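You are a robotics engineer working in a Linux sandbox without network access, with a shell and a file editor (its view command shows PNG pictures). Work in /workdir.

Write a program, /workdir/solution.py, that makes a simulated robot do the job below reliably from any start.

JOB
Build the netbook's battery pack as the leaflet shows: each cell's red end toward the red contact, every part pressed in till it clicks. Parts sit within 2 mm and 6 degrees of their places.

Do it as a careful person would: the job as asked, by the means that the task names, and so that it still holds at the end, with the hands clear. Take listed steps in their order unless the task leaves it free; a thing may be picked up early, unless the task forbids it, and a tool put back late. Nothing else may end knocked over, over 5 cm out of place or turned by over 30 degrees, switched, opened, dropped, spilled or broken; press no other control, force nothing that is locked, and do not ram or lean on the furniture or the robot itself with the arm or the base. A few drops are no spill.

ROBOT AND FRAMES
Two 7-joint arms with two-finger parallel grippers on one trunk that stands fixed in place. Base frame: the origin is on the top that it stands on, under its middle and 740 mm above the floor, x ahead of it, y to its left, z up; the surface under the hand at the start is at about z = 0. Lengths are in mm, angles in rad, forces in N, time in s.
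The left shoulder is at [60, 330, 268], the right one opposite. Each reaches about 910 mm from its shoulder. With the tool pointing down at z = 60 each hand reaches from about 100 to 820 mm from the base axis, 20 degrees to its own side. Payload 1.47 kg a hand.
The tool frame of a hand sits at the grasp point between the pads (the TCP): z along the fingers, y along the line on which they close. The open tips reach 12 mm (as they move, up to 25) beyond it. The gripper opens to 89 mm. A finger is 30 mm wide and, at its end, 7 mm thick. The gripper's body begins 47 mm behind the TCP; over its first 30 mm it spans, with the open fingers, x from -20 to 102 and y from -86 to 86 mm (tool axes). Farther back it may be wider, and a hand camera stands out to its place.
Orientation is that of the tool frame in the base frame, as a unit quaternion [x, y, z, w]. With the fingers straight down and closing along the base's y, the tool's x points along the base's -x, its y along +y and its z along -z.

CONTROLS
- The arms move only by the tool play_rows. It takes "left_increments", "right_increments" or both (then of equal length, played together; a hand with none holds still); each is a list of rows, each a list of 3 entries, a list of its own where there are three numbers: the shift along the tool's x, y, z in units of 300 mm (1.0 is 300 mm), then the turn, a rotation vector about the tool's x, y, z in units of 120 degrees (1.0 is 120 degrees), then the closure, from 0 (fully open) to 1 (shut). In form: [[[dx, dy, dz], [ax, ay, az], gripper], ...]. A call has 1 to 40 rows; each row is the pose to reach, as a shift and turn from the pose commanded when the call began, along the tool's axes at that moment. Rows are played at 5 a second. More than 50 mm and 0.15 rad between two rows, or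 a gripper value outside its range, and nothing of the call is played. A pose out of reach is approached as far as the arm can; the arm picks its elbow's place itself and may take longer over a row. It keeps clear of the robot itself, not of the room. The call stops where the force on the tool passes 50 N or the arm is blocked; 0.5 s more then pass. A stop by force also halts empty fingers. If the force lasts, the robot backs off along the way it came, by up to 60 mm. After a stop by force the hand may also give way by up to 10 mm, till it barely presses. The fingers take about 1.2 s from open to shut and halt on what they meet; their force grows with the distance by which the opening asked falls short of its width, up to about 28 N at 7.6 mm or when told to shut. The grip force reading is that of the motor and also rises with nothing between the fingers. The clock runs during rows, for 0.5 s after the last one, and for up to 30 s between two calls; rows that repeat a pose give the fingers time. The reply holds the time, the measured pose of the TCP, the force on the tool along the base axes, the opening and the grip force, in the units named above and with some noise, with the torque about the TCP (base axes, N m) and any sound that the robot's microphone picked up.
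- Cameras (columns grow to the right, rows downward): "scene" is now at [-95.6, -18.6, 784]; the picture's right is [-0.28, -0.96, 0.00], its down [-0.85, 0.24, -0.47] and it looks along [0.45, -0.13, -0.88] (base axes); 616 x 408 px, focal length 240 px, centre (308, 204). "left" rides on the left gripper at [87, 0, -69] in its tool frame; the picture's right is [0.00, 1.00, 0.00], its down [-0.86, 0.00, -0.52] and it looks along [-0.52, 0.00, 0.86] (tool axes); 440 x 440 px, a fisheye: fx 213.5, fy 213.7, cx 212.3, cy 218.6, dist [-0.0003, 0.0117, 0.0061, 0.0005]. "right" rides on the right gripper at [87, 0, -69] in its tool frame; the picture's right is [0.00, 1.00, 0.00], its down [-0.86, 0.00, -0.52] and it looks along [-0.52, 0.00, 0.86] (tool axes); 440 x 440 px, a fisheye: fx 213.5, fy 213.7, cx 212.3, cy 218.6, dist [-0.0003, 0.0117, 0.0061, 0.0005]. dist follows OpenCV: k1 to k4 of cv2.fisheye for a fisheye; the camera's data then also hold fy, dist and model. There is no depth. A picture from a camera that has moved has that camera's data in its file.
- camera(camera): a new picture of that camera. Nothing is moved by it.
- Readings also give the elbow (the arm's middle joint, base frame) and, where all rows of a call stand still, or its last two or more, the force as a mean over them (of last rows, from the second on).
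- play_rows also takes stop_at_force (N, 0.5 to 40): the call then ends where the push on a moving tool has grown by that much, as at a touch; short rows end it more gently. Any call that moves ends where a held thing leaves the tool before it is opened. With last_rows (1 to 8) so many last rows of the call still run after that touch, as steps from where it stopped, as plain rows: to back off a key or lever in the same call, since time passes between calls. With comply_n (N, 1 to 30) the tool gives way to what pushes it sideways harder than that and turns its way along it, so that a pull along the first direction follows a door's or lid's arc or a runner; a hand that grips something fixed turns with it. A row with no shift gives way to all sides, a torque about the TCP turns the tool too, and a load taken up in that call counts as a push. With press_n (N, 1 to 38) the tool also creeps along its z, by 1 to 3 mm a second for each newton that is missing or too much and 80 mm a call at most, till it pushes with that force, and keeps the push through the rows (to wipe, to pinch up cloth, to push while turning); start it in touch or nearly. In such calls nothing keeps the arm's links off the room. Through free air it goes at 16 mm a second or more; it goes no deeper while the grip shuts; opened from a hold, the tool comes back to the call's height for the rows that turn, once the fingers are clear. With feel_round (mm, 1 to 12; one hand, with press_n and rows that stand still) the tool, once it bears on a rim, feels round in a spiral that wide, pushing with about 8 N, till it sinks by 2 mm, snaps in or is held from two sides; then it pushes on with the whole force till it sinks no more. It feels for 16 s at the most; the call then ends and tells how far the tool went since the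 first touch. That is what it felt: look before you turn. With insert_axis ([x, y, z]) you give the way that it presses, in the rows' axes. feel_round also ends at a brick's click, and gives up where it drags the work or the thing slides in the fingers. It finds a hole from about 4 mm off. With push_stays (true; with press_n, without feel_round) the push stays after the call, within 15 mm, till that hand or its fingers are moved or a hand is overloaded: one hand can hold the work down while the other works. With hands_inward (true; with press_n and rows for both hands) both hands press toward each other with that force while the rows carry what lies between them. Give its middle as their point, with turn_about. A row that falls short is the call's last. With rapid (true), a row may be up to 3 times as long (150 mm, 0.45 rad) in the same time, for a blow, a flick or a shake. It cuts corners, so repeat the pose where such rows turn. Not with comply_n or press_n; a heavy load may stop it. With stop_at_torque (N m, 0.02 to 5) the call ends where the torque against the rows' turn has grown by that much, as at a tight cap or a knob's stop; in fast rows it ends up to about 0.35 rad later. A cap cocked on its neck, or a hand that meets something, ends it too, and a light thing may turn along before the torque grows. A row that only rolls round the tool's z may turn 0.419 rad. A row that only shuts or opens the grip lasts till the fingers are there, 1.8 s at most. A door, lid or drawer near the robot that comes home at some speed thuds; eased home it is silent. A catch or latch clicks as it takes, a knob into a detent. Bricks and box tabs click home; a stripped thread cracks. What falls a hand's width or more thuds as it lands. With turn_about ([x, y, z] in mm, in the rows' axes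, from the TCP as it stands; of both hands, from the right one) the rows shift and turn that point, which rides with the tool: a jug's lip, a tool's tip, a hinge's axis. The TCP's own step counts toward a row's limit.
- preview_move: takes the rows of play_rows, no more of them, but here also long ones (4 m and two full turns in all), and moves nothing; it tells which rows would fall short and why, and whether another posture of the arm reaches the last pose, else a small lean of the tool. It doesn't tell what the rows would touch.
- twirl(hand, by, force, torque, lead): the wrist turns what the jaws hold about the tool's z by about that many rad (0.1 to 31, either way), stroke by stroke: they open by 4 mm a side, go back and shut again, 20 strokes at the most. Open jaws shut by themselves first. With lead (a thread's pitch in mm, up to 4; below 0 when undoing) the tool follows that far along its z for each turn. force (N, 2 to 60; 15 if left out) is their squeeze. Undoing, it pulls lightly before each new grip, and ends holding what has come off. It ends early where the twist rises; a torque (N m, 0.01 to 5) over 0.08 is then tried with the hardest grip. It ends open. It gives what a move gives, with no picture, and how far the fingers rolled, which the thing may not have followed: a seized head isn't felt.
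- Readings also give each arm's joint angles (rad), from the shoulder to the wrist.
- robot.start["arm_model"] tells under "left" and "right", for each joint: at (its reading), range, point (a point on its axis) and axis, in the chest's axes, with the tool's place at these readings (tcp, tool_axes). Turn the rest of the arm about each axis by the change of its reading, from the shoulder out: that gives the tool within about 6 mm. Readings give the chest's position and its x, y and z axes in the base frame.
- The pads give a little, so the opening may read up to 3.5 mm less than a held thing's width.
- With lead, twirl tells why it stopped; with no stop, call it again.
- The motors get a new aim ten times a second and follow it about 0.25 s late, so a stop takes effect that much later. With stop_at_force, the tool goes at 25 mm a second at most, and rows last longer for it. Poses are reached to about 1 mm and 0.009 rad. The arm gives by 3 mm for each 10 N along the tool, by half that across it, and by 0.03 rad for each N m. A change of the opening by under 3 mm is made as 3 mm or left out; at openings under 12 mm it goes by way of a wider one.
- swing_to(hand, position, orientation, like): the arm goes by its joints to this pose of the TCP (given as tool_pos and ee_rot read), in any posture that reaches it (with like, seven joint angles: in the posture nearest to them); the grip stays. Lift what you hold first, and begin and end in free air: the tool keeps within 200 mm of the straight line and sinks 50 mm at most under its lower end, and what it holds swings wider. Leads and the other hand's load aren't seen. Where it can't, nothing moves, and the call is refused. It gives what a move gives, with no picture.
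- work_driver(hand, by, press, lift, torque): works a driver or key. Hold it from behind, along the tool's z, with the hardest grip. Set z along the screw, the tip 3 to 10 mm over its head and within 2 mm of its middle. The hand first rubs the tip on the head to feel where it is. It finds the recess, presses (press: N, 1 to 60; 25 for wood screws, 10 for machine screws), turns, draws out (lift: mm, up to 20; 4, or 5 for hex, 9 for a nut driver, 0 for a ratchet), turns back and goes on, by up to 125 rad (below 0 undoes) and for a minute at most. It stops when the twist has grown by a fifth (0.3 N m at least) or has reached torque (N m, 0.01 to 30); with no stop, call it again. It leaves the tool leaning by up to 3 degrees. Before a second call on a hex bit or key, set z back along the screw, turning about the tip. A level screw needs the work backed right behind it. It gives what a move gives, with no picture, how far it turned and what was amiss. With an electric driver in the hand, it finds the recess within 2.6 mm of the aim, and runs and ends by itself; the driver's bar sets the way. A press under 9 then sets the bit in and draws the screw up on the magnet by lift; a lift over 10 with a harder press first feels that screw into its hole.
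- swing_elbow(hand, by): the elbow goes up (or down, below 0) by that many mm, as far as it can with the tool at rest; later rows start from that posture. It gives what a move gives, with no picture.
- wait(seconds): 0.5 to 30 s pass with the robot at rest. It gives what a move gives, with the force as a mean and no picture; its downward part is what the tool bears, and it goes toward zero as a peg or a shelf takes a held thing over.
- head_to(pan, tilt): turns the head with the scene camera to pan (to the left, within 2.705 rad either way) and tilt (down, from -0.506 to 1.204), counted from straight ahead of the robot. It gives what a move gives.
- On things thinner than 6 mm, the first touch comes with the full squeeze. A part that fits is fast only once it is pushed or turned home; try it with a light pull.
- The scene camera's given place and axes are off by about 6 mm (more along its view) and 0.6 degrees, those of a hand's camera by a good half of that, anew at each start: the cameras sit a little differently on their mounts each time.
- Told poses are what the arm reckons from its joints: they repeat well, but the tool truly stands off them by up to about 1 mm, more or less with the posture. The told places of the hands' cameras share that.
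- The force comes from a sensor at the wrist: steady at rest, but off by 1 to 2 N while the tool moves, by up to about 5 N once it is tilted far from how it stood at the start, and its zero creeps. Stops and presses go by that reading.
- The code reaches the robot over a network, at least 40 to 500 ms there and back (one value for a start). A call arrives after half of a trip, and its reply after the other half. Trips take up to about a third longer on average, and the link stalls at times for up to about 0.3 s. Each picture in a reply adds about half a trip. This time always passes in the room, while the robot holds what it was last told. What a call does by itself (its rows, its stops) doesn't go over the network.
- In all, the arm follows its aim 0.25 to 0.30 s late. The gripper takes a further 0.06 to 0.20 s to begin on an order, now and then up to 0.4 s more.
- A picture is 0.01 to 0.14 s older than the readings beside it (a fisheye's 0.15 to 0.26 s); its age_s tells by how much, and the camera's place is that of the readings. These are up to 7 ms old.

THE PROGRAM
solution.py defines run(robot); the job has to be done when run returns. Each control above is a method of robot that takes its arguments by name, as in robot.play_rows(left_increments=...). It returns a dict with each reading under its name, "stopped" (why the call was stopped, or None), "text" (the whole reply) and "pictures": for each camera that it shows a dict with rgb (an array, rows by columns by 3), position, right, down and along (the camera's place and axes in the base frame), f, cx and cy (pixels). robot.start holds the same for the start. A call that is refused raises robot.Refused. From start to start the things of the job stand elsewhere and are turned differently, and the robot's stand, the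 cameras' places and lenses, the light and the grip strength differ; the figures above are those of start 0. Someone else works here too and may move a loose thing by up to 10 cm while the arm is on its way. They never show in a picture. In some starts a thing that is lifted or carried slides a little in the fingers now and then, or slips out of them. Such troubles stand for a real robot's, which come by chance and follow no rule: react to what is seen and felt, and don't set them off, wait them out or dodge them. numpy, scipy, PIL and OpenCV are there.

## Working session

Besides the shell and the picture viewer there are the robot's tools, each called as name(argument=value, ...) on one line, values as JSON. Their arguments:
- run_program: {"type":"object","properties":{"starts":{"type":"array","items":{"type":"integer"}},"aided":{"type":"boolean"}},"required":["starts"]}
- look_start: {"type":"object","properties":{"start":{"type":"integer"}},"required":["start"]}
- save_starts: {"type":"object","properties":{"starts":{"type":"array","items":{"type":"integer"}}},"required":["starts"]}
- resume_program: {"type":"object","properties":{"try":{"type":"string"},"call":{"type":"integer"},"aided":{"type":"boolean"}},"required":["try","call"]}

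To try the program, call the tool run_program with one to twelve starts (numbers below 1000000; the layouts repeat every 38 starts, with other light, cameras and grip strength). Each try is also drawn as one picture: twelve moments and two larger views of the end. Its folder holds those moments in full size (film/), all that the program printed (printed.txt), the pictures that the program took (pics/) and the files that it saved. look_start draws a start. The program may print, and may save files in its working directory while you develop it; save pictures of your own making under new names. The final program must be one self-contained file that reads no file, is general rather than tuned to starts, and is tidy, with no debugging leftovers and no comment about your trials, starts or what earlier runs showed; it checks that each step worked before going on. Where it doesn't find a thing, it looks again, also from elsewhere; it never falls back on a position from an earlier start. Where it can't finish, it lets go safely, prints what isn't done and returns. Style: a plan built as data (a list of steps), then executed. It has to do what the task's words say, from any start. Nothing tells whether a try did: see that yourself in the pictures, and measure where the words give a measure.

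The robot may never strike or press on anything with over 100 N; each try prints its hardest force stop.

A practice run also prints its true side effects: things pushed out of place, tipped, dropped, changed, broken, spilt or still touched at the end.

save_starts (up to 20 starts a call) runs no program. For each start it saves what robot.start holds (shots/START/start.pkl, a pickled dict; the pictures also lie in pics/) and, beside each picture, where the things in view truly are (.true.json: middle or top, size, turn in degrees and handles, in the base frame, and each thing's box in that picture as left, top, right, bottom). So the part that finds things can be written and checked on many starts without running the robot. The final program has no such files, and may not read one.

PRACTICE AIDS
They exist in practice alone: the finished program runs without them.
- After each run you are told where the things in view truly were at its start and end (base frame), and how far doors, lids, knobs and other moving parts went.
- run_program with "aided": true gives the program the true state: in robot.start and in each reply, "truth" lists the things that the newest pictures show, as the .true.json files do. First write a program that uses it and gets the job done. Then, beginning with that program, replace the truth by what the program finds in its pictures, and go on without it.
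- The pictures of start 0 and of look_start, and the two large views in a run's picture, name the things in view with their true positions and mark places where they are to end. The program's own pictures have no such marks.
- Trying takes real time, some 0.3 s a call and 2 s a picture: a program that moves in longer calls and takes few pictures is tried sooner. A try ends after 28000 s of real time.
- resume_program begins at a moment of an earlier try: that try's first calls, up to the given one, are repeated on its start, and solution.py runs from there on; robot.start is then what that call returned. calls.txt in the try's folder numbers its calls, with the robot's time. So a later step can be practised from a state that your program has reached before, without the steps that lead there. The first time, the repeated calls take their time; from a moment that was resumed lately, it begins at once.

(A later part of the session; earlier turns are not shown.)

```bash
cd /workdir && ls && wc -l src/* && cat build.sh && cat devrun.py
```

```text
__pycache__
build.sh
c1.py
c10.py
c11.py
c12.py
c13.py
c2.py
c3.py
c4.py
c5.py
c6.py
c7.py
c8.py
c9.py
cal0.pkl
cal1.pkl
calib0.py
calib1.py
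data.py
dev.py
devrun.py
ed.py
fake.py
fit0.py
g1.py
lib0.py
mos.py
o1.py
o2.py
o3.py
o4.py
o5.py
o6.py
off.py
pack.py
pics
runs
s1.py
s10.py
s11.py
s12.py
s2.py
s3.py
s4.py
s5.py
s6.py
s7.py
s8.py
s9.py
shots
show0.py
solution.py
src
start0
summ.py
t1.py
t2.py
t3.py
tp.py
vd.py
vis0.py
  121 src/10_geometry.py
  131 src/20_things.py
  306 src/30_vision.py
  149 src/40_arm.py
   93 src/45_grips.py
  177 src/50_rig.py
  289 src/60_skills.py
   74 src/70_plan.py
 1340 total
#!/bin/bash
cd /workdir && python3 - <<'P'
import glob
open('pack.py','w').write('\n\n'.join(open(f).read().rstrip('\n')+'\n' for f in sorted(glob.glob('src/*.py'))))
P
"dev harness: logs to log.txt, saves overlays and state for resuming"
import sys,os,time,traceback,pickle,glob; sys.path.insert(0,'/workdir')
import pack
from pack import *
from vd import overlay
NAMES={LID:'battery lid',CELL:'lithium cell',CONNECTOR:'blade connector',LINK:'link contact',RED:'red contact',BLACK:'black contact',CIRCUIT:'protection board'}
KINDS={k.name:k for k in NAMES}
class G: n=0; t=0; truth={}; b=None; ov=0; f=None; step=''
def L(*a):
    if G.f is None: G.f=open('log.txt','a')
    print(f'#{G.n} {G.t:.0f}s',*a,file=G.f,flush=True)
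def r(v,d=1): return np.round(np.asarray(v,float),d).tolist()
class Rec:
    def __init__(s,robot): s._r=robot; s.start=robot.start; s.Refused=robot.Refused
    def __getattr__(s,n):
        f=getattr(s._r,n)
        def g(**k):
            try: rep=f(**k)
            except s.Refused as e: L('REFUSED',n,e,r(k.get('position',0)),r(k.get('like',0),2)); raise
            G.n+=1; G.t=rep.get('time_s',G.t)
            if n=='camera' and rep.get('truth'): G.truth=rep['truth']
            ex=[l for l in rep['text'].split('\n') if 'heard' in l]
            if n=='play_rows':
                h='left' if 'left_increments' in k else 'right'; rows=k[h+'_increments']
                L(f"   rows {h[0]} n{len(rows)} d{r(np.array(rows[-1][0])*300)} a{r(np.array(rows[-1][1])*120)} feel {k.get('stop_at_force')} -> {r(rep[h+'_tool_pos'])} F{r(rep[h+'_ft_force'])} w{rep[h+'_width']}",(rep['stopped'] or '')[:60],*ex)
            elif n=='swing_to':
                h=k['hand']; L(f"   swing {h[0]} {r(k['position'],0)} q{r(k['like'])} dq{abs(np.array(rep[h+'_joint angles'])-k['like']).max():.2f} w{rep[h+'_width']}",rep['stopped'] or '',*ex)
            elif ex or rep['stopped']: L('  ',n,rep['stopped'],*ex)
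            return rep
        return g
def true_of(kind,at):
    T=G.truth; T=T['things'] if isinstance(T,dict) and 'things' in T else T
    c=[t for t in T if t['name']==NAMES[kind]]
    if not c: return ''
    t=min(c,key=lambda t:norm(np.array(t['centre'])-place(at)))
    return f"err{r(place(at)-t['centre'])} true yaw{t['yaw']} tilt{t['tilt']}"
def desc(T): return f"{r(place(T))} x{r(T[:3,0],2)} z{r(T[:3,2],2)}"
_adjust=pack.adjust
def adjust(bodies,shots,cover,reaches=(5,3,1.5,1,1),lenses=()):
    _adjust(bodies,shots,cover,reaches,lenses)
    who=sys._getframe(1).f_code.co_name
    if who not in('find','calibrate','find_leaflet') and reaches[-1]<=1:
        b=bodies[0]; kind=[k for k in NAMES if k.shape is b.shape]
        L(f"  {who} sup",[r(support(b,[s],cover),2) for s in shots],'moved',r(offset(np.eye(4),inv(b.prior)@b.pose)*[1,1,1,57,57,57]),true_of(kind[0],b.pose) if kind else '',
          *[f"body{r(offset(x.prior,x.pose)*[1,1,1,57,57,57])}" for x in bodies[1:]],*[f"lens{r(offset(np.eye(4),x.pose)*[1,1,1,57,57,57])}" for x in lenses])
        show(who,shots,bodies,cover)
def show(who,shots,bodies,cover):
    b=bodies[0]; size=max(norm(p,axis=1).max() for ps in b.shape.values() for p in ps); ims=[]
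    for s in shots:
        d=norm(place(s.camera-b.pose)); ims.append(overlay(s,bodies,cover,centre=place(b.pose),r=float(min(215*(size+25)/d,220)),size=400))
    cv2.imwrite(f'ov{G.n:04d}_{who}.jpg',np.hstack(ims)[...,::-1])
pack.adjust=adjust
_orient=pack.orient
def orient(kind,at,shots,cover):
    o=_orient(kind,at,shots,cover)
    if kind.mark and sys._getframe(1).f_code.co_name!='find': L('  orient','kept' if o[0] is at else 'FLIPPED',r(o[1],2))
    return o
pack.orient=orient
_find=pack.find
def find(kind,shots,bench,region,known,count=1,starts=()):
    t0=time.process_time(); f=_find(kind,shots,bench,region,known,count,starts)
    for sc,t in f: L(f'  find {kind.name} {sc:.2f}',desc(t.pose),true_of(kind,t.pose),f'{time.process_time()-t0:.0f}s')
    if len(shots)<4 and f: show('find',shots,[Guess(f[0][1].pose,(),kind.shape,kind.blind)],bench.clutter([t for t in bench.things if t not in known]))
    if not f: L('  find',kind.name,'none')
    return f
pack.find=find
_sag=pack.sag
def sag(at,shot):
    v=_sag(at,shot); L(f'  sag {v:.2f} bottom dir {np.degrees(np.arctan2(*(-np.sign(v)*at[1::-1,2]))):.0f} eye',r(carry(inv(at),place(shot.camera)),0)); return v
pack.sag=sag
def wrap(name):
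    f=getattr(Builder,name)
    def g(self,*a,**k):
        extra=''
        if name=='close_on': extra=f'w{a[2].width} gap{a[2].gap} cost{a[2].cost:.1f} tool {desc(a[2].tool)}'
        L(name,*[x.side for x in a if isinstance(x,Arm)],extra); t0=time.process_time()
        try: return f(self,*a,**k)
        except Setback as e: L('SETBACK',name,e); raise
    setattr(Builder,name,g)
for n,f in list(vars(Builder).items()):
    if callable(f) and n not in('placings','gauge','handier','can_seat','can_pass') and not n.startswith('_'): wrap(n)
_carry=pack.advance
def advance(builder,steps,failures):
    G.b=builder; L('=====',steps[0].name,f'cpu {time.process_time():.0f}')
    st=dict(n=G.n,step=len(PLAN)-len(steps),board=builder.bench.board,shell=builder.bench.shell,leaflet=builder.bench.leaflet,things=[(t.kind.name,t.pose,t.seated) for t in builder.bench.things],
            mounts=[(a.mount.pose,a.mount.prior) for a in builder.arms],start=G.start,arms=[(a.pose,a.joints,a.width) for a in builder.arms],hold=[(a.load and a.load.kind.name,a.held,None,a.asked) for a in builder.arms])
    pickle.dump(st,open(f'state{G.n}.pkl','wb'))
    return _carry(builder,steps,failures)
pack.advance=advance
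def main(robot,resume=None,upto=None):
    rec=Rec(robot); G.start=robot.start
    if upto: del PLAN[upto:]
    if resume:
        st=pickle.load(open(resume,'rb')); G.n=st['n']; G.start=rec.start=st['start']; now=robot.start; del PLAN[:st['step']]
        def find_bench(self):
            B=self.bench; B.board,B.shell,B.leaflet=st['board'],st['shell'],st['leaflet']; B.things=[Thing(KINDS[n],p,s) for n,p,s in st['things']]
            for a,(m,p),(l,h,g,k) in zip(self.arms,st['mounts'],st['hold']):
                a.mount.pose,a.mount.prior=m,p; a.read(now); a.load=l and Thing(KINDS[l],np.eye(4)); a.held,a.grasped,a.asked=h,g,k
        Builder.find_bench=find_bench
    G.start={k:v for k,v in G.start.items()}
    try: pack.run(rec)
    except Exception: traceback.print_exc(); L(traceback.format_exc())
    L('end',f'cpu {time.process_time():.0f}')
```

```bash
cd /workdir && cat src/60*
```

```text
# ---------------------------------------------------------------------------- handling parts

UNSEEN = Kind('whatever lies about', (600, 1000, 80), 0, None, {})
HOVER = 28.


class Builder(Rig):
    """What the robot can do with the parts."""

    def find_bench(self):
        """Finds the work board with the head's camera."""
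        picture = self.robot.start['pictures']['scene']
        for pan in (0, 0.5, -0.5, None):
            board = find_board(picture)
            if board is not None:
                self.bench.board, self.bench.shell = board, board @ NEST_MIDDLE
                self.bench.leaflet = board @ pose((165, 0, 0)) @ np.diag([1, 1.4, 1, 1])     # it may stand to either side
                return
            if pan is not None:
                self.call('head_to', pan=pan, tilt=1.1)
                picture = self.call('camera', camera='scene')['pictures']['scene']
        raise Setback('the work board is not to be seen')

    def take_stock(self, kinds):
        """Looks over the whole bench for the loose parts, which are of these kinds, and measures the fixtures."""
        bench, shots = self.bench, []
        seated, last = [thing for thing in bench.things if thing.seated], {kind: bench.loose(kind) for kind in kinds}
        bench.things = [*seated, Thing(UNSEEN, bench.board)]
        for arm in self.arms[::-1]:
            self.park(arm)
        for arm in self.arms:
            shots += self.survey(arm) + ([] if seated else self.circle(arm))
            self.park(arm)
        if not seated:
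            board, sure = calibrate(shots, bench.board)
            if sure < 0.35:
                raise Setback('the shell is not to be seen in its nest')
            bench.board, bench.shell, bench.leaflet = board, board @ NEST_MIDDLE, find_leaflet(shots, board)
        bench.things = seated
        for kind in (LID, CELL, CONNECTOR, LINK, RED, BLACK, CIRCUIT):
            if kind in kinds:
                found = find(kind, shots, bench, bench.region(place(bench.board), 520), bench.things, kinds.count(kind),
                             [thing.pose for thing in last[kind]])
                bench.things += [thing for _, thing in found]

    def locate(self, arm, thing):
        """Looks at a loose part from close by and from two sides, following it if it has been moved."""
        bench, kind = self.bench, thing.kind
        for _ in range(3):
            shots, spot = [], place(thing.pose)

            def liking(way):
                return 12 * abs(way[:, 2] - 0.87) + sum(8 * ramp(way @ unit(place(s.camera) - spot), 0.6, 1) for s in shots)

            for _ in range(2):
                shots.append(self.look(arm, corners(thing.box), liking, bench.boxes([thing]),
                                       (190, 230) if kind is LID else (135, 160, 200)))
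            found = find(kind, shots, bench, bench.region(spot, 120), [t for t in bench.things if t is not thing],
                         starts=[thing.pose])
            if not found:
                break
            at = found[0][1].pose
            thing.pose = at if kind.mark or at[:3, 2] @ thing.pose[:3, 2] > 0 else at @ spin(Y, 180)
            if norm(place(at) - spot) < 20:
                return shots
        bench.things.remove(thing)
        raise Setback(f'the {kind.name} is no longer where it was')

    def find_top(self, arm, thing):
        """Looks squarely at a lying contact to tell its top from its foot: upside down it does not click."""
        bench, sags = self.bench, []
        for lean in (0, 0.2, -0.2):
            shot = self.look(arm, corners(thing.box), lambda way: abs(way @ thing.pose[:3, ::2] - (lean, 0)) @ (8, 30),
                             bench.boxes([thing]), (95, 110, 125, 150))
            guess = Guess(thing.pose, (1, 0.1, 1, 0.1, 1, 0.1), thing.kind.shape, thing.kind.blind)
            adjust([guess], [shot], bench.clutter([thing]), (2, 1))
            sags.append(sag(guess.pose, shot))
            if abs(sum(sags)) > 0.16:
                break
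        if sum(sags) < 0:
            thing.pose = thing.pose @ spin(Y, 180)

    def close_on(self, arm, thing, grip, at):
        """Slides the open fingers round the part, which is `at` that pose, and shuts them."""
        target = at @ grip.tool
        arm.settle(target @ pose(-(thing.kind.depth + 8) * Z))
        arm.slide(target, step=5, feel=4)
        short = place(inv(arm.pose) @ target)[2]
        if short < 2:
            arm.grip(0)
            if abs(arm.width + 1 - grip.width) < 3:
                arm.load, arm.held = thing, inv(arm.pose) @ at
                arm.held[1, 3] = 0
                return
            arm.grip(grip.width + 2 * grip.gap)
        arm.withdraw(35)
        raise Setback(f'the fingers ' + ('missed' if short < 2 else 'met something beside') + f' the {thing.kind.name}')

    def handier(self, thing):
        """The arms in the order of the ease with which they get at a loose part."""
        ways = ways_to_pick(thing, self.bench)
        targets = thing.pose @ np.reshape([way.tool for way in ways], (-1, 4, 4))
        costs = np.array([2 * way.cost for way in ways])

        def effort(arm):
            obstacles = np.concatenate([self.bench.boxes(), self.other(arm).boxes()[:1]])
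            return norm(place(thing.pose) - arm.shoulder) / 40 + next(self.openings(arm, targets, costs, 40, obstacles), [99])[0]

        return sorted(self.arms, key=effort)

    def pick(self, kind, failures):
        """Picks up the loose part of this kind that is easiest to get at."""
        bench = self.bench
        if not bench.loose(kind):
            raise Setback(f'no {kind.name} is to be seen')
        thing = min(bench.loose(kind), key=lambda t: min([way.cost for way in ways_to_pick(t, bench)], default=np.inf))
        arm = self.handier(thing)[failures // 3 % 2]
        self.park(self.other(arm))
        shots = self.locate(arm, thing)
        if not kind.mark and abs(thing.pose[2, 1]) > 0.5:
            self.find_top(arm, thing)
        ways = ways_to_pick(thing, bench)
        if not ways:
            raise Setback(f'there is no room for the fingers at the {kind.name}')
        costs = np.array([way.cost for way in ways])
        arm.grip(ways[costs.argmin()].width + 10)
        grip = ways[self.approach(arm, thing.pose @ [way.tool for way in ways], 2 * costs, 40)]
        if abs(arm.asked - grip.width - 2 * grip.gap) > 1:
            arm.grip(grip.width + 2 * grip.gap)
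        last, guess = self.shoot(arm), Guess(thing.pose, (0.7,) * 6, kind.shape, kind.blind)
        cover = bench.clutter([thing])
        adjust([guess], [*shots, last], cover, (2, 1, 1), [shot.wobble for shot in shots])
        if support(guess, [last], cover) < min(0.2, support(guess, shots, cover) - 0.4):
            raise Setback(f'the {kind.name} has been moved')
        self.close_on(arm, thing, grip, guess.pose)
        bench.things.remove(thing)
        arm.slide(pose(45 * Z) @ arm.pose, step=8)

    def gauge(self, arm, shots, play, bodies=(), lenses=()):
        """Measures how the part sits in the hand; the fingers fix it to within `play` between them."""
        kind, cover = arm.load.kind, self.bench.clutter()
        closing = abs(arm.held[1, :3]) > 0.7
        slack = np.r_[np.where(closing, play, 4), np.where(closing, 8, 1)] * (1, 1, 1, 0.1 if kind is CELL else 1, 1, 1)
        guess = Guess(arm.pose @ arm.held, slack, kind.shape, kind.blind)
        adjust([guess], shots, cover, (8, 5, 3))
        adjust([guess, *bodies], shots, cover, (2, 1.5, 1, 1), lenses)
        if support(guess, shots, cover) > 0.2:
            arm.held = inv(arm.pose) @ guess.pose
        part = arm.pose @ arm.held
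        turned, sure = orient(kind, part, shots, ())
        if turned is not part and sure > 0.2:
            arm.held = inv(arm.pose) @ turned
            raise Setback(f'the {kind.name} has to be turned round')

    def present(self, giver):
        """Holds the part out in such a way that the other hand can take it."""
        taker, bench, ours = self.other(giver), self.bench, inv(giver.held)
        theirs = min(takeovers(giver.load.kind, giver.grasp()), key=lambda grip: grip.cost).tool
        level = frame(-Z, -giver.sign * Y) @ inv(frame((ours + theirs)[:3, 2] + 0.3 * Y * ours[1, 2] + 0.01 * Y,
                                                       (ours - theirs)[:3, 2]))
        places = carry(bench.board, dots((-90, -10, 60), (-190, 0, 190), (80, 130, 190)))
        parts = np.array([pose(at) @ spin(Z, yaw) @ level for at in places for yaw in range(-90, 91, 30)])
        takings = parts[:, None] @ [theirs, theirs @ spin(Z, 180)]
        costs = (place(parts)[:, 2] / 100 + (abs(place(inv(bench.shell) @ parts))[:, :2] < (60, 150)).all(1)
                 + taker.postures(takings.reshape(-1, 4, 4), taker.joints)[1].reshape(len(parts), -1).min(1))
        obstacles = self.obstacles(giver)
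        for _, index, joints in self.reachable(giver, parts @ ours, costs, giver.hand(), obstacles, 20):
            around = np.array([*bench.boxes(), *giver.body(joints, giver.hand()), STRAYS])
            ways = self.openings(taker, takings[index], np.zeros(2), 30, around)
            if (any(self.room(taker, way, PALM, around) > 15 and self.route(taker, way, around) for _, _, way in ways)
                    and self.travel(giver, joints, parts[index] @ ours, obstacles)):
                return
        raise Setback('the hands find no place to meet')

    def hand_over(self, giver):
        """Lets the other hand take the part by its upper edge."""
        taker, thing = self.other(giver), giver.load
        self.park(taker)
        self.present(giver)
        ways = takeovers(thing.kind, giver.grasp())
        taker.grip(35)
        self.approach(taker, giver.pose @ giver.held @ [way.tool for way in ways], np.array([2 * way.cost for way in ways]), 30)
        shots = [self.shoot(giver), self.shoot(taker)]
        self.gauge(giver, shots, 0.3, (), [shot.wobble for shot in shots])
        part = giver.pose @ giver.held
        grip = min(takeovers(thing.kind, giver.grasp()), key=lambda way: way.cost + 9 * norm(offset(taker.pose, part @ way.tool)[3:]))
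        taker.grip(grip.width + 2 * grip.gap)
        self.close_on(taker, thing, grip, part)
        giver.release(5)
        giver.withdraw(40)

    def lay_down(self, arm):
        """Puts the part down on a free spot of the work board, and lets go of it."""
        bench, kind, ours = self.bench, arm.load.kind, inv(arm.held)
        self.park(self.other(arm))
        ways = spin(X, [0, 90, 180, 270]) if kind.thin else kind.turns
        rest = ways[(ways @ ours)[:, 2, 2].argmin()]
        height = BOARD_TOP + (9 if kind is CELL else abs(rest[2, :3]) @ kind.size / 2)
        parts = np.array([bench.board @ pose(spot) @ spin(Z, yaw) @ rest for yaw in range(0, 360, 45)
                          for spot in dots(range(-110, 111, 20), range(-340, 341, 20), [height])])
        room = clearance((parts @ kind.box)[:, None], bench.clutter(), 45)
        room = np.minimum(room, 4 * clearance(parts[:, None] @ ours @ gripper(arm.width + 10), bench.boxes()[2:]))
        reach = norm(place(parts)[:, :2] - arm.shoulder[:2], axis=1)
        costs = np.where(room > 5, (45 - room) / 3 + abs(reach - 380) / 15, np.inf)
        part = parts[self.approach(arm, parts @ ours, costs, 45)]
        arm.slide(pose(-2 * Z) @ part @ ours, step=5, feel=3)
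        thing = arm.release(4)
        thing.pose = part
        bench.things.append(thing)
        arm.withdraw(45)

    def can_seat(self, arm, step):
        """Whether the part is held from above and by its faces, and the fingers let it go deep enough."""
        targets, lifts = self.placings(arm, self.bench.shell @ step.seat)
        return targets[0, 2, 2] < -0.94 and abs(targets[0, :3, 1] @ (self.bench.shell @ step.seat)[:3, 1]) > 0.9 and lifts.min() <= step.drop

    def can_pass(self, arm):
        with suppress(Setback):
            return arm.load.kind.thin and takeovers(arm.load.kind, arm.grasp())

    def back_off(self):
        """Lifts the hands that are down among the parts."""
        for arm in self.arms:
            if arm.pose[2, 3] < 75:
                arm.slide(pose(30 * Z) @ arm.pose, step=8, feel=8)

    def placings(self, arm, seat):
        """The tool's poses that put the held part into its seat, and how far above each the fingers are stopped."""
        targets = seat @ arm.load.kind.turns @ inv(arm.held)
        targets = targets[targets[:, 2, 2] < targets[:, 2, 2].min() + 0.01]
        lifts = np.arange(0, HOVER, 0.5)
        fingers = pose(np.outer(lifts, Z))[:, None, None] @ targets[:, None] @ gripper(arm.load.kind.size[1] + 3)[:4]
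        return targets, lifts[(clearance(fingers, self.bench.clutter(), 1) > 0.2).argmax(0)]

    def insert(self, arm, step):
        """Lowers the part into its place in the shell, while the other hand's camera watches; gives the seat's pose."""
        bench, watcher, kind = self.bench, self.other(arm), step.kind
        self.park(watcher)
        seat = bench.shell @ step.seat
        targets, lifts = self.placings(arm, seat)
        self.approach(arm, targets, lifts, HOVER)
        lower = arm.boxes()[5:]
        points = corners(arm.pose @ arm.held @ kind.box)
        side = seat[:3, 1] * (1, 1, 0)
        view = self.look(watcher, points, lambda way: 12 * abs(way[:, 2] - 0.62) + 12 * (0.8 - (
            way @ side if kind is CIRCUIT else abs(way @ side))), np.concatenate([bench.boxes(), arm.boxes()[:-1]]),
                         (200, 240) if kind is LID else (135, 160, 200), pose(-HOVER * Z) @ lower)
        for nudge in ((0, 0), (0, 0), (1, 0), (-1, 0), (0, 1), (0, -1)):
            own = self.shoot(arm)
            shell = Guess(bench.shell, (0.3, 0.3, 0.01, 0.01, 0.01, 0.1), {'grey': tops([*SHELL, *inv(NEST_MIDDLE) @ NEST])})
            self.gauge(arm, [own, view], 0.7, [shell], [own.wobble, view.wobble])
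            seat = shell.pose @ step.seat @ pose((*nudge, 0))
            targets, lifts = self.placings(arm, seat)
            best = (inv(arm.pose) @ targets)[:, 0, 0].argmax()
            target, lift = targets[best], lifts[best]
            arm.settle(pose((HOVER - 6) * Z) @ target)
            arm.settle(pose(step.entry * Z) @ target)
            arm.slide(pose((lift - 0.5) * Z) @ target, step=3, feel=5)
            if place(arm.pose - target)[2] < max(lift, 1) + 2.2:
                thing = arm.release(3)
                thing.pose = seat
                bench.things.append(thing)
                return thing
            arm.slide(pose(HOVER * Z) @ target, step=8)
            view = self.shoot(watcher)
        raise Setback(f'the {kind.name} does not go into its place')

    def press(self, arm, thing, step):
        """Pushes the part down with the shut finger tips till it clicks."""
        spot = carry(thing.pose, np.array([*step.push, thing.kind.size[2] / 2]))
        target = frame(thing.pose[:3, 0] * np.sign(thing.pose[:3, 0] @ arm.pose[:3, 0]), -Z, spot + tip(0) * Z)
        arm.slide(pose((place(target - arm.pose)[2] + 12) * Z) @ arm.pose, step=5)
        strain, depth = np.zeros(3), 0
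        if not self.clicks:
            arm.grip(0)
            arm.settle(pose(7 * Z) @ target)
            free = arm.force[2]
            arm.slide(pose(-1.5 * Z) @ target, step=3, feel=3)
            while not self.clicks and arm.force[2] - free < step.force and depth < 3:
                further = pose(-(place(target - arm.pose)[2] + 1.5) * Z) @ target
                strain += place(further - arm.pose)
                arm.slide(further)
                depth = place(target - arm.pose)[2]
        arm.slide(pose(35 * Z - strain) @ arm.pose, step=12)
        thing.seated = self.clicks > 0
        if not thing.seated:
            if not thing.kind.mark and depth > -2:
                thing.pose = thing.pose @ spin(Y, 180)      # a contact that is home without a click is upside down
            raise Setback(f'the {thing.kind.name} did not click')
```

```bash
cd /workdir && cat src/70* src/50* src/45*
```

```text
# ---------------------------------------------------------------------------------- the plan

@dataclass(eq=False)
class Step:
    """One part to be fitted."""
    name: str
    kind: Kind
    seat: np.ndarray        # its pose in the shell's frame
    entry: float = 12.      # how far above the seat it still touches nothing
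    drop: float = 7.        # how far above the seat it may be let go
    push: tuple = (0, 0)    # where on its top it is pressed
    force: float = 30.      # and how hard at the most


PLAN = [
    Step('protection board', CIRCUIT, frame(-Y, Z, (-22.4, 25.5, 23.5))),
    Step('blade connector', CONNECTOR, frame(-Y, Z, (-22.4, -73, 23.5))),
    Step('black contact', BLACK, frame(X, Z, (5.75, 107.25, 23.5)), entry=22, push=(0, -5.5)),
    Step('red contact', RED, frame(X, Z, (5.75, -107.25, 23.5)), entry=22, push=(0, 5.5)),
    *(Step(f'{side} link', LINK, frame(X, Z, (5.75, y, 23.5))) for side, y in (('left', 35.75), ('right', -35.75))),
    *(Step(f'{side} {row} cell', CELL, frame(-Y, Z, (x, y, 23)), entry=22, drop=16)
      for row, x in (('back', 15.95), ('front', -4.45)) for side, y in (('left', 71.5), ('middle', 0), ('right', -71.5))),
    Step('lid', LID, frame(-Y, Z, (0, 0, 30)), entry=15, force=40),
]


def advance(builder, steps, failures):
    """Does what comes next for the first of the steps; tells whether its part is then pressed in."""
    step, bench = steps[0], builder.bench
    arm = next((arm for arm in builder.arms if arm.load), None)
    if not arm:
        if failures % 3 == 2 or not bench.loose(step.kind):
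            builder.take_stock([s.kind for s in steps])
        builder.pick(step.kind, failures)
    elif failures < 3 and builder.can_seat(arm, step):
        builder.clicks = 0
        builder.press(arm, builder.insert(arm, step), step)
        return True
    elif failures < 3 and builder.can_pass(arm):
        builder.hand_over(arm)
    else:
        builder.lay_down(arm)
    return False


def carry_out(builder, steps):
    """Does the first of the steps, trying again after setbacks; tells whether it is done."""
    failures = 0
    for _ in range(12):
        try:
            if advance(builder, steps, failures):
                return True
            failures = 0
        except Setback as setback:
            print(f'{steps[0].name}: {setback}')
            failures += 1
            with suppress(Setback):
                builder.back_off()
    return False


def run(robot):
    builder, steps = Builder(robot), list(PLAN)
    builder.find_bench()
    while steps and carry_out(builder, steps):
        print(f'{steps.pop(0).name}: pressed in')
    for arm in builder.arms:
        with suppress(Setback):
            if arm.load:
                builder.lay_down(arm)
        with suppress(Setback):
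            builder.park(arm)
    if steps:
        print('not done:', ', '.join(step.name for step in steps))
# ------------------------------------------------------------------------ moving and looking

class Rig:
    """Both arms and their cameras, moved so that they keep clear of the bench and of each other."""

    def __init__(self, robot):
        self.robot, self.bench, self.clicks = robot, Bench(), 0
        self.barred = []    # the swings that the robot has refused
        self.arms = [Arm(side, robot.start, self.call) for side in ('left', 'right')]

    def call(self, control, **arguments):
        try:
            reply = getattr(self.robot, control)(**arguments)
        except self.robot.Refused as refusal:
            raise Refusal(f'{control} was refused: {refusal}') from None
        self.clicks += sum('snap' in line for line in reply['text'].splitlines() if 'heard' in line)
        if 'left_tool_pos' in reply:
            for arm in self.arms:
                arm.read(reply)
        for arm in self.arms:
            if arm.load and (arm.width < 2 or f'{arm.side} hand): the held thing left' in (reply['stopped'] or '')):
                lost, arm.load = arm.load, None
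                lost.pose = pose(place(arm.pose @ arm.held) * (1, 1, 0) + 20 * Z)
                self.bench.things.append(lost)
                raise Setback(f'the {lost.kind.name} slipped out of the {arm.side} hand')
        return reply

    def other(self, arm):
        return self.arms[arm is self.arms[0]]

    def room(self, arm, joints, hand, obstacles):
        """How much room the arm has in these postures."""
        body = arm.body(joints, hand)
        return np.minimum(clearance(body[..., 1:, :, :], obstacles), clearance(body[..., 5:, :, :], body[..., :2, :, :]))

    def reachable(self, arm, targets, costs, hand, obstacles, margin):
        """Yields (cost, index, joints) for targets at which the arm has room, the cheap ones first."""
        order = np.argsort(costs, kind='stable')
        order = order[np.isfinite(costs[order])]
        for start in range(0, len(order), 200):
            some = order[start:start + 200]
            some = some[clearance(targets[some, None] @ hand, obstacles, margin) >= margin]
            if len(some):
                joints, awkward = arm.postures(targets[some], arm.joints)
                total = awkward + costs[some, None]
                for _ in range(40):
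                    i, j = np.unravel_index(total.argmin(), total.shape)
                    if np.isinf(total[i, j]):
                        break
                    if self.room(arm, joints[i, j], hand, obstacles) >= margin:
                        yield total[i, j], some[i], joints[i, j]
                        total[i] = np.inf
                    total[i, abs(joints[i] - joints[i, j]).max(-1) < 0.05] = np.inf

    def passable(self, arm, start, end, obstacles):
        """Whether one swing leads from a posture to another; it may leave and enter tight places."""
        span = abs(end - start).max()
        share = np.linspace(0, 1, 3 + int(span / 0.03))
        path = start + np.outer(share, end - start)
        line = place(arm.tcp(path))
        if (any(abs(np.r_[start, end] - swing).max() < 0.25 for swing in self.barred)
                or norm(line - line[0] - np.outer(share, line[-1] - line[0]), axis=1).max() > 170
                or line[:, 2].min() < line[[0, -1], 2].min() - 40):
            return False
        room = self.room(arm, path, arm.hand(), obstacles)
        needed = np.minimum(room[0] + 20 * span * share, room[-1] + 20 * span * (1 - share)) - 1.5
        return (room >= np.minimum(needed, 12)).all()

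    def route(self, arm, goal, obstacles):
        """Postures that lead to the goal with the fewest swings, or None."""
        ends = np.array([arm.joints, goal])
        stops = [s for lift in ((0, 0, 70), (-40, 0, 150), (0, 0, 280))
                 for s in arm.solve(pose(lift) @ arm.tcp(ends), ends)]
        stops += [*arm.solve(arm.tcp(ends) @ pose(-110 * Z), ends), *np.c_[ends[::-1, 0], ends[:, 1:]]]
        stops.append(arm.solve(arm.parking, np.array([0, 0.2, 0, 1.7, 0, 1.3, 0])))
        stops += [start + lift for start in (arm.joints, ends.mean(0), goal)
                  for lift in ((0, -0.3, 0, -0.1, 0, 0, 0), (0, -0.6, 0, -0.5, 0, 0, 0))] + arm.trail[:-7:-1]
        stops = [s for s in stops if not np.isnan(s).any() and self.room(arm, s, arm.hand(), obstacles) > 8]
        routes = [[arm.joints]]
        for route in routes:
            if self.passable(arm, route[-1], goal, obstacles):
                return route[1:] + [goal]
            ways = [self.passable(arm, route[-1], stop, obstacles) for stop in stops]
            routes += [route + [stop] for stop, way in zip(stops, ways) if way]
            stops = [stop for stop, way in zip(stops, ways) if not way]
        return None

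    def travel(self, arm, joints, target, obstacles):
        """Swings to a posture, if there is a way that the robot accepts."""
        for _ in range(4):
            route = self.route(arm, joints, obstacles)
            if not route:
                break
            with suppress(Refusal):
                for stop in route:
                    self.barred.append(np.r_[arm.joints, stop])
                    arm.swing(stop, target if stop is joints else arm.tcp(stop))
                    self.barred.pop()
                return True
        return False

    def obstacles(self, arm):
        return np.array([*self.bench.boxes(), *self.other(arm).boxes(), STRAYS])

    def go(self, arm, targets, costs, reserved=()):
        """Takes the arm to the best of the targets to which there is a way."""
        obstacles = np.array([*self.obstacles(arm), *reserved])
        options = itertools.islice(self.reachable(arm, targets, costs, arm.hand(), obstacles, 15), 15)
        return any(self.travel(arm, joints, targets[index], obstacles) for _, index, joints in options)

    def openings(self, arm, targets, costs, back, obstacles):
        """Yields (cost, index, joints) for postures `back` mm before targets that the arm can then slide to."""
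        for cost, index, joints in self.reachable(arm, targets, costs, PALM, obstacles, 4):
            joints = arm.solve(targets[index] @ pose(-back * Z), joints)
            if not np.isnan(joints).any() and self.room(arm, joints, PALM, obstacles) > 4:
                yield cost, index, joints

    def approach(self, arm, targets, costs, back):
        """Takes the arm to `back` mm before the best of the targets; gives that target's index."""
        obstacles = self.obstacles(arm)
        for _, index, joints in itertools.islice(self.openings(arm, targets, costs, back, obstacles[:-1]), 60):
            if (self.room(arm, joints, arm.hand(), obstacles[:-1]) > 2
                    and self.travel(arm, joints, targets[index] @ pose(-back * Z), obstacles)):
                return index
        raise Setback(f'the {arm.side} hand cannot get there')

    def park(self, arm):
        if norm(place(arm.pose - arm.parking)) > 5:
            turns = np.arange(-90, 91, 45)
            if not self.go(arm, arm.parking @ spin(Z, turns), abs(turns) / 200):
                raise Setback(f'the {arm.side} arm cannot make way')

    def shoot(self, arm):
        self.call('wait', seconds=0.5)
        picture = self.call('camera', camera=arm.side)['pictures'][arm.side]
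        cover = np.concatenate([arm.pose @ gripper(arm.width)[:-1], self.other(arm).body(
            self.other(arm).joints, gripper(self.other(arm).width))])
        return Shot(picture, arm.pose, arm.mount, cover)

    def look(self, arm, points, liking, cover, distances, reserved=()):
        """Takes a picture of the points from where `liking` (a cost for each direction to the camera) is best."""
        leans = [(0, 0)] + list(itertools.product((28, 55), range(0, 360, 45)))
        turns = np.array([spin(Z, way) @ spin(Y, lean) @ spin(Z, yaw - way) @ frame(X, -Z)
                          for lean, way in leans for yaw in range(0, 360, 30)])
        rays = unit(np.array([(x, y, 1) for x in (-0.45, 0, 0.45) for y in (0, -0.3, -0.65)]))
        turn, ray, distance = (np.array(v) for v in zip(*itertools.product(turns, rays, distances)))
        back = -((turn @ arm.mount.pose)[:, :3, :3] @ ray[..., None])[..., 0]
        eyes = points.mean(0) + back * distance[:, None]
        targets = pose(eyes - place(turn @ arm.mount.pose)) @ turn
        turning = np.arccos(np.clip((np.einsum('nij,ij->n', turn[:, :3, :3], arm.pose[:3, :3]) - 1) / 2, -1, 1))
        costs = liking(back) + 2 * (1 + turn[:, 2, 2]) + 3 * (1 - ray[:, 2]) + distance / 60 + 0.3 * turning
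        sight = unit((points - eyes[:, None]) @ (turn @ arm.mount.pose)[:, :3, :3])
        costs += 12 * (crosses(points, eyes[:, None], cover) | (sight[..., 2] < 0.55) | (sight[..., 1] > 0.15)).mean(-1)
        if not self.go(arm, targets, costs, reserved):
            raise Setback(f'the {arm.side} hand finds no place to look from')
        return self.shoot(arm)

    def survey(self, arm):
        """Pictures of the arm's half of the bench, from above."""
        shots = []
        for x, y in ((70, 340), (-150, 340), (-150, 110), (70, 110)):
            patch = dots((x - 100, x, x + 100), arm.sign * y + np.array([-120, 0, 120]), [BOARD_TOP])
            with suppress(Setback):
                shots.append(self.look(arm, carry(self.bench.board, patch), lambda way: 20 * (1 - way[:, 2]),
                                       self.bench.furniture(), (240, 290)))
        return shots

    def circle(self, arm):
        """Pictures of the shell, with the hand turned about its own axis from one to the next."""
        if not self.go(arm, self.bench.shell @ frame(X, -Z, (0, 0, 130))[None], np.zeros(1)):
            raise Setback(f'the {arm.side} hand does not reach the shell')
        shots, start, joints = [], arm.pose, arm.joints
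        for wrist in (-2.1, 0, 2.1):
            turned = np.r_[joints[:6], wrist]
            if self.travel(arm, turned, start @ inv(arm.tcp(joints)) @ arm.tcp(turned), self.obstacles(arm)):
                shots.append(self.shoot(arm))
        return shots
# ------------------------------------------------------------------------------------- grips

@dataclass(eq=False)
class Grip:
    """A way to hold a part."""
    tool: np.ndarray    # the tool's pose in the part's frame
    width: float
    cost: float
    gap: float = 5.     # between each finger and the part, before they close

    def boxes(self):
        """The room that the gripper takes up while it closes, in the part's frame."""
        return self.tool @ np.concatenate([gripper(self.width)[:2], gripper(self.width + 2 * self.gap)])


def grips(kind, closing, approach, depths, shifts, pitches=(0,)):
    """Grips that close along one axis of a part and come in along another, rated by how much of it they cover."""
    size, across = np.array(kind.size), np.cross(closing, approach)
    width, found = abs(closing) @ size, []
    pad = dots(np.arange(0.5 - PAD / 2, PAD / 2), [0], tip(width) - np.arange(0.25, 20, 0.5))
    for depth, shift, pitch, sign in itertools.product(depths, shifts, pitches, (1, -1)):
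        tips = across * shift + approach * (depth - abs(approach) @ size / 2 - PAD / 2 * abs(np.sin(radians(pitch))))
        tool = frame(sign * across, approach, tips) @ spin(Y, sign * pitch) @ pose(-tip(width) * Z)
        area = (abs(carry(tool, pad)) < size / 2).all(1).sum() / 2
        if area > 25:
            found.append(Grip(tool, width, 80 / area + abs(pitch) / 40))
    return found


@cache
def seating_grips(kind):
    """The grips with which a part can be put into the shell: from above, by its faces."""
    reach = {CIRCUIT: 24, LID: 30, CELL: 16}.get(kind, 14)
    upright = grips(kind, Y, -Z, [kind.depth], np.arange(-reach, reach + 1, 2))
    return [Grip(turn @ g.tool, g.width, g.cost + (g.tool[0, 3] / reach) ** 2 * 2) for g in upright for turn in kind.turns]


def takeovers(kind, grip):
    """The seating grips that the other hand can take while this grip holds."""
    options = seating_grips(kind)
    room = clearance(np.array([g.boxes() for g in options]), grip.boxes(), 5)
    if room.max() < 1.5:
        raise Setback(f'the {kind.name} leaves the other hand no room')
    return [Grip(g.tool, g.width, g.cost + (5 - r) / 3) for g, r in zip(options, room) if r >= 1.5]


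@cache
def lifting_grips(kind):
    """The grips with which a thin part that lies can be lifted and handed over: by its ends or its edges."""
    length, thickness, _ = kind.size
    found = []
    for side in (Y, -Y)[:1 if kind is CIRCUIT else 2]:
        depths, pitches = thickness - np.array([0.3, 1.3, 2.5]), (0, 15, -15, 30, -30)
        found += grips(kind, Z, -side, depths, [s * d for s in (1, -1) for d in np.arange(18, length / 2 + 4, 3)], pitches)
        if length < OPEN - 15:
            found += grips(kind, X, -side, depths, np.arange(-15, 16, 3), pitches)
    useful = []
    for grip in found:
        with suppress(Setback):
            useful.append(Grip(grip.tool, grip.width, 1 + grip.cost + min(g.cost for g in takeovers(kind, grip))))
    return useful


@cache
def spare_grips(kind):
    """Grips that are only good for taking a part out of an awkward place and laying it down elsewhere."""
    found, size = [], np.array(kind.size)
    for closing, approach in itertools.product((X, Y, Z), (Y, -Y, Z, -Z) if kind.thin else (-Z,)):
        width, height, breadth = closing @ size, abs(approach) @ size, abs(np.cross(closing, approach)) @ size
        if breadth and width < OPEN - 15:
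            shifts = np.linspace(-1, 1, 7) * (min(breadth / 4, 25) if breadth > 20 else 12)
            found += grips(kind, closing, approach, {height - 0.3, 0.7 * height, min(6, height - 0.3)}, shifts, range(-45, 46, 15))
    return [Grip(turn @ g.tool, g.width, 7 + g.cost) for g in found for turn in (kind.turns if kind is CELL else [np.eye(4)])]


def ways_to_pick(thing, bench):
    """The grips for which there is room where the thing is now, with their costs there."""
    kind, around, ways = thing.kind, bench.boxes([thing]), []
    options = [g for g in seating_grips(kind) + spare_grips(kind) + (lifting_grips(kind) if kind.thin else [])
               if (thing.pose @ g.tool)[2, 2] < -0.7]
    around = around[[clearance(thing.box[None], b[None], 120) < 120 or i < 2 for i, b in enumerate(around)]]
    for gap in (5, 3, 1.5):
        options = [Grip(g.tool, g.width, g.cost, gap) for g in options]
        hands = thing.pose @ np.array([g.boxes() for g in options]).reshape(len(options), -1, 4, 4)
        under, beside = clearance(hands, around[:2], 4), clearance(hands, around[2:], 4)
        flank = np.minimum(beside, clearance(hands @ np.diag([1, 1, 0.5, 1]), around[1:2], 4))
        costs = (5 - gap) / 3 + ramp(flank, 2, 0) + 2 * np.maximum(-beside, 0) + 2 * np.maximum(-under, 0)
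        ways += [Grip(g.tool, g.width, g.cost + cost + 2 * (1 + (thing.pose @ g.tool)[2, 2]), gap)
                 for g, cost, fits in zip(options, costs, (beside > -1) & (under > -1)) if fits]
        options = [g for g, cost in zip(options, costs) if cost > (5 - gap) / 3 + 0.6]
        if not options:
            break
    return ways
```

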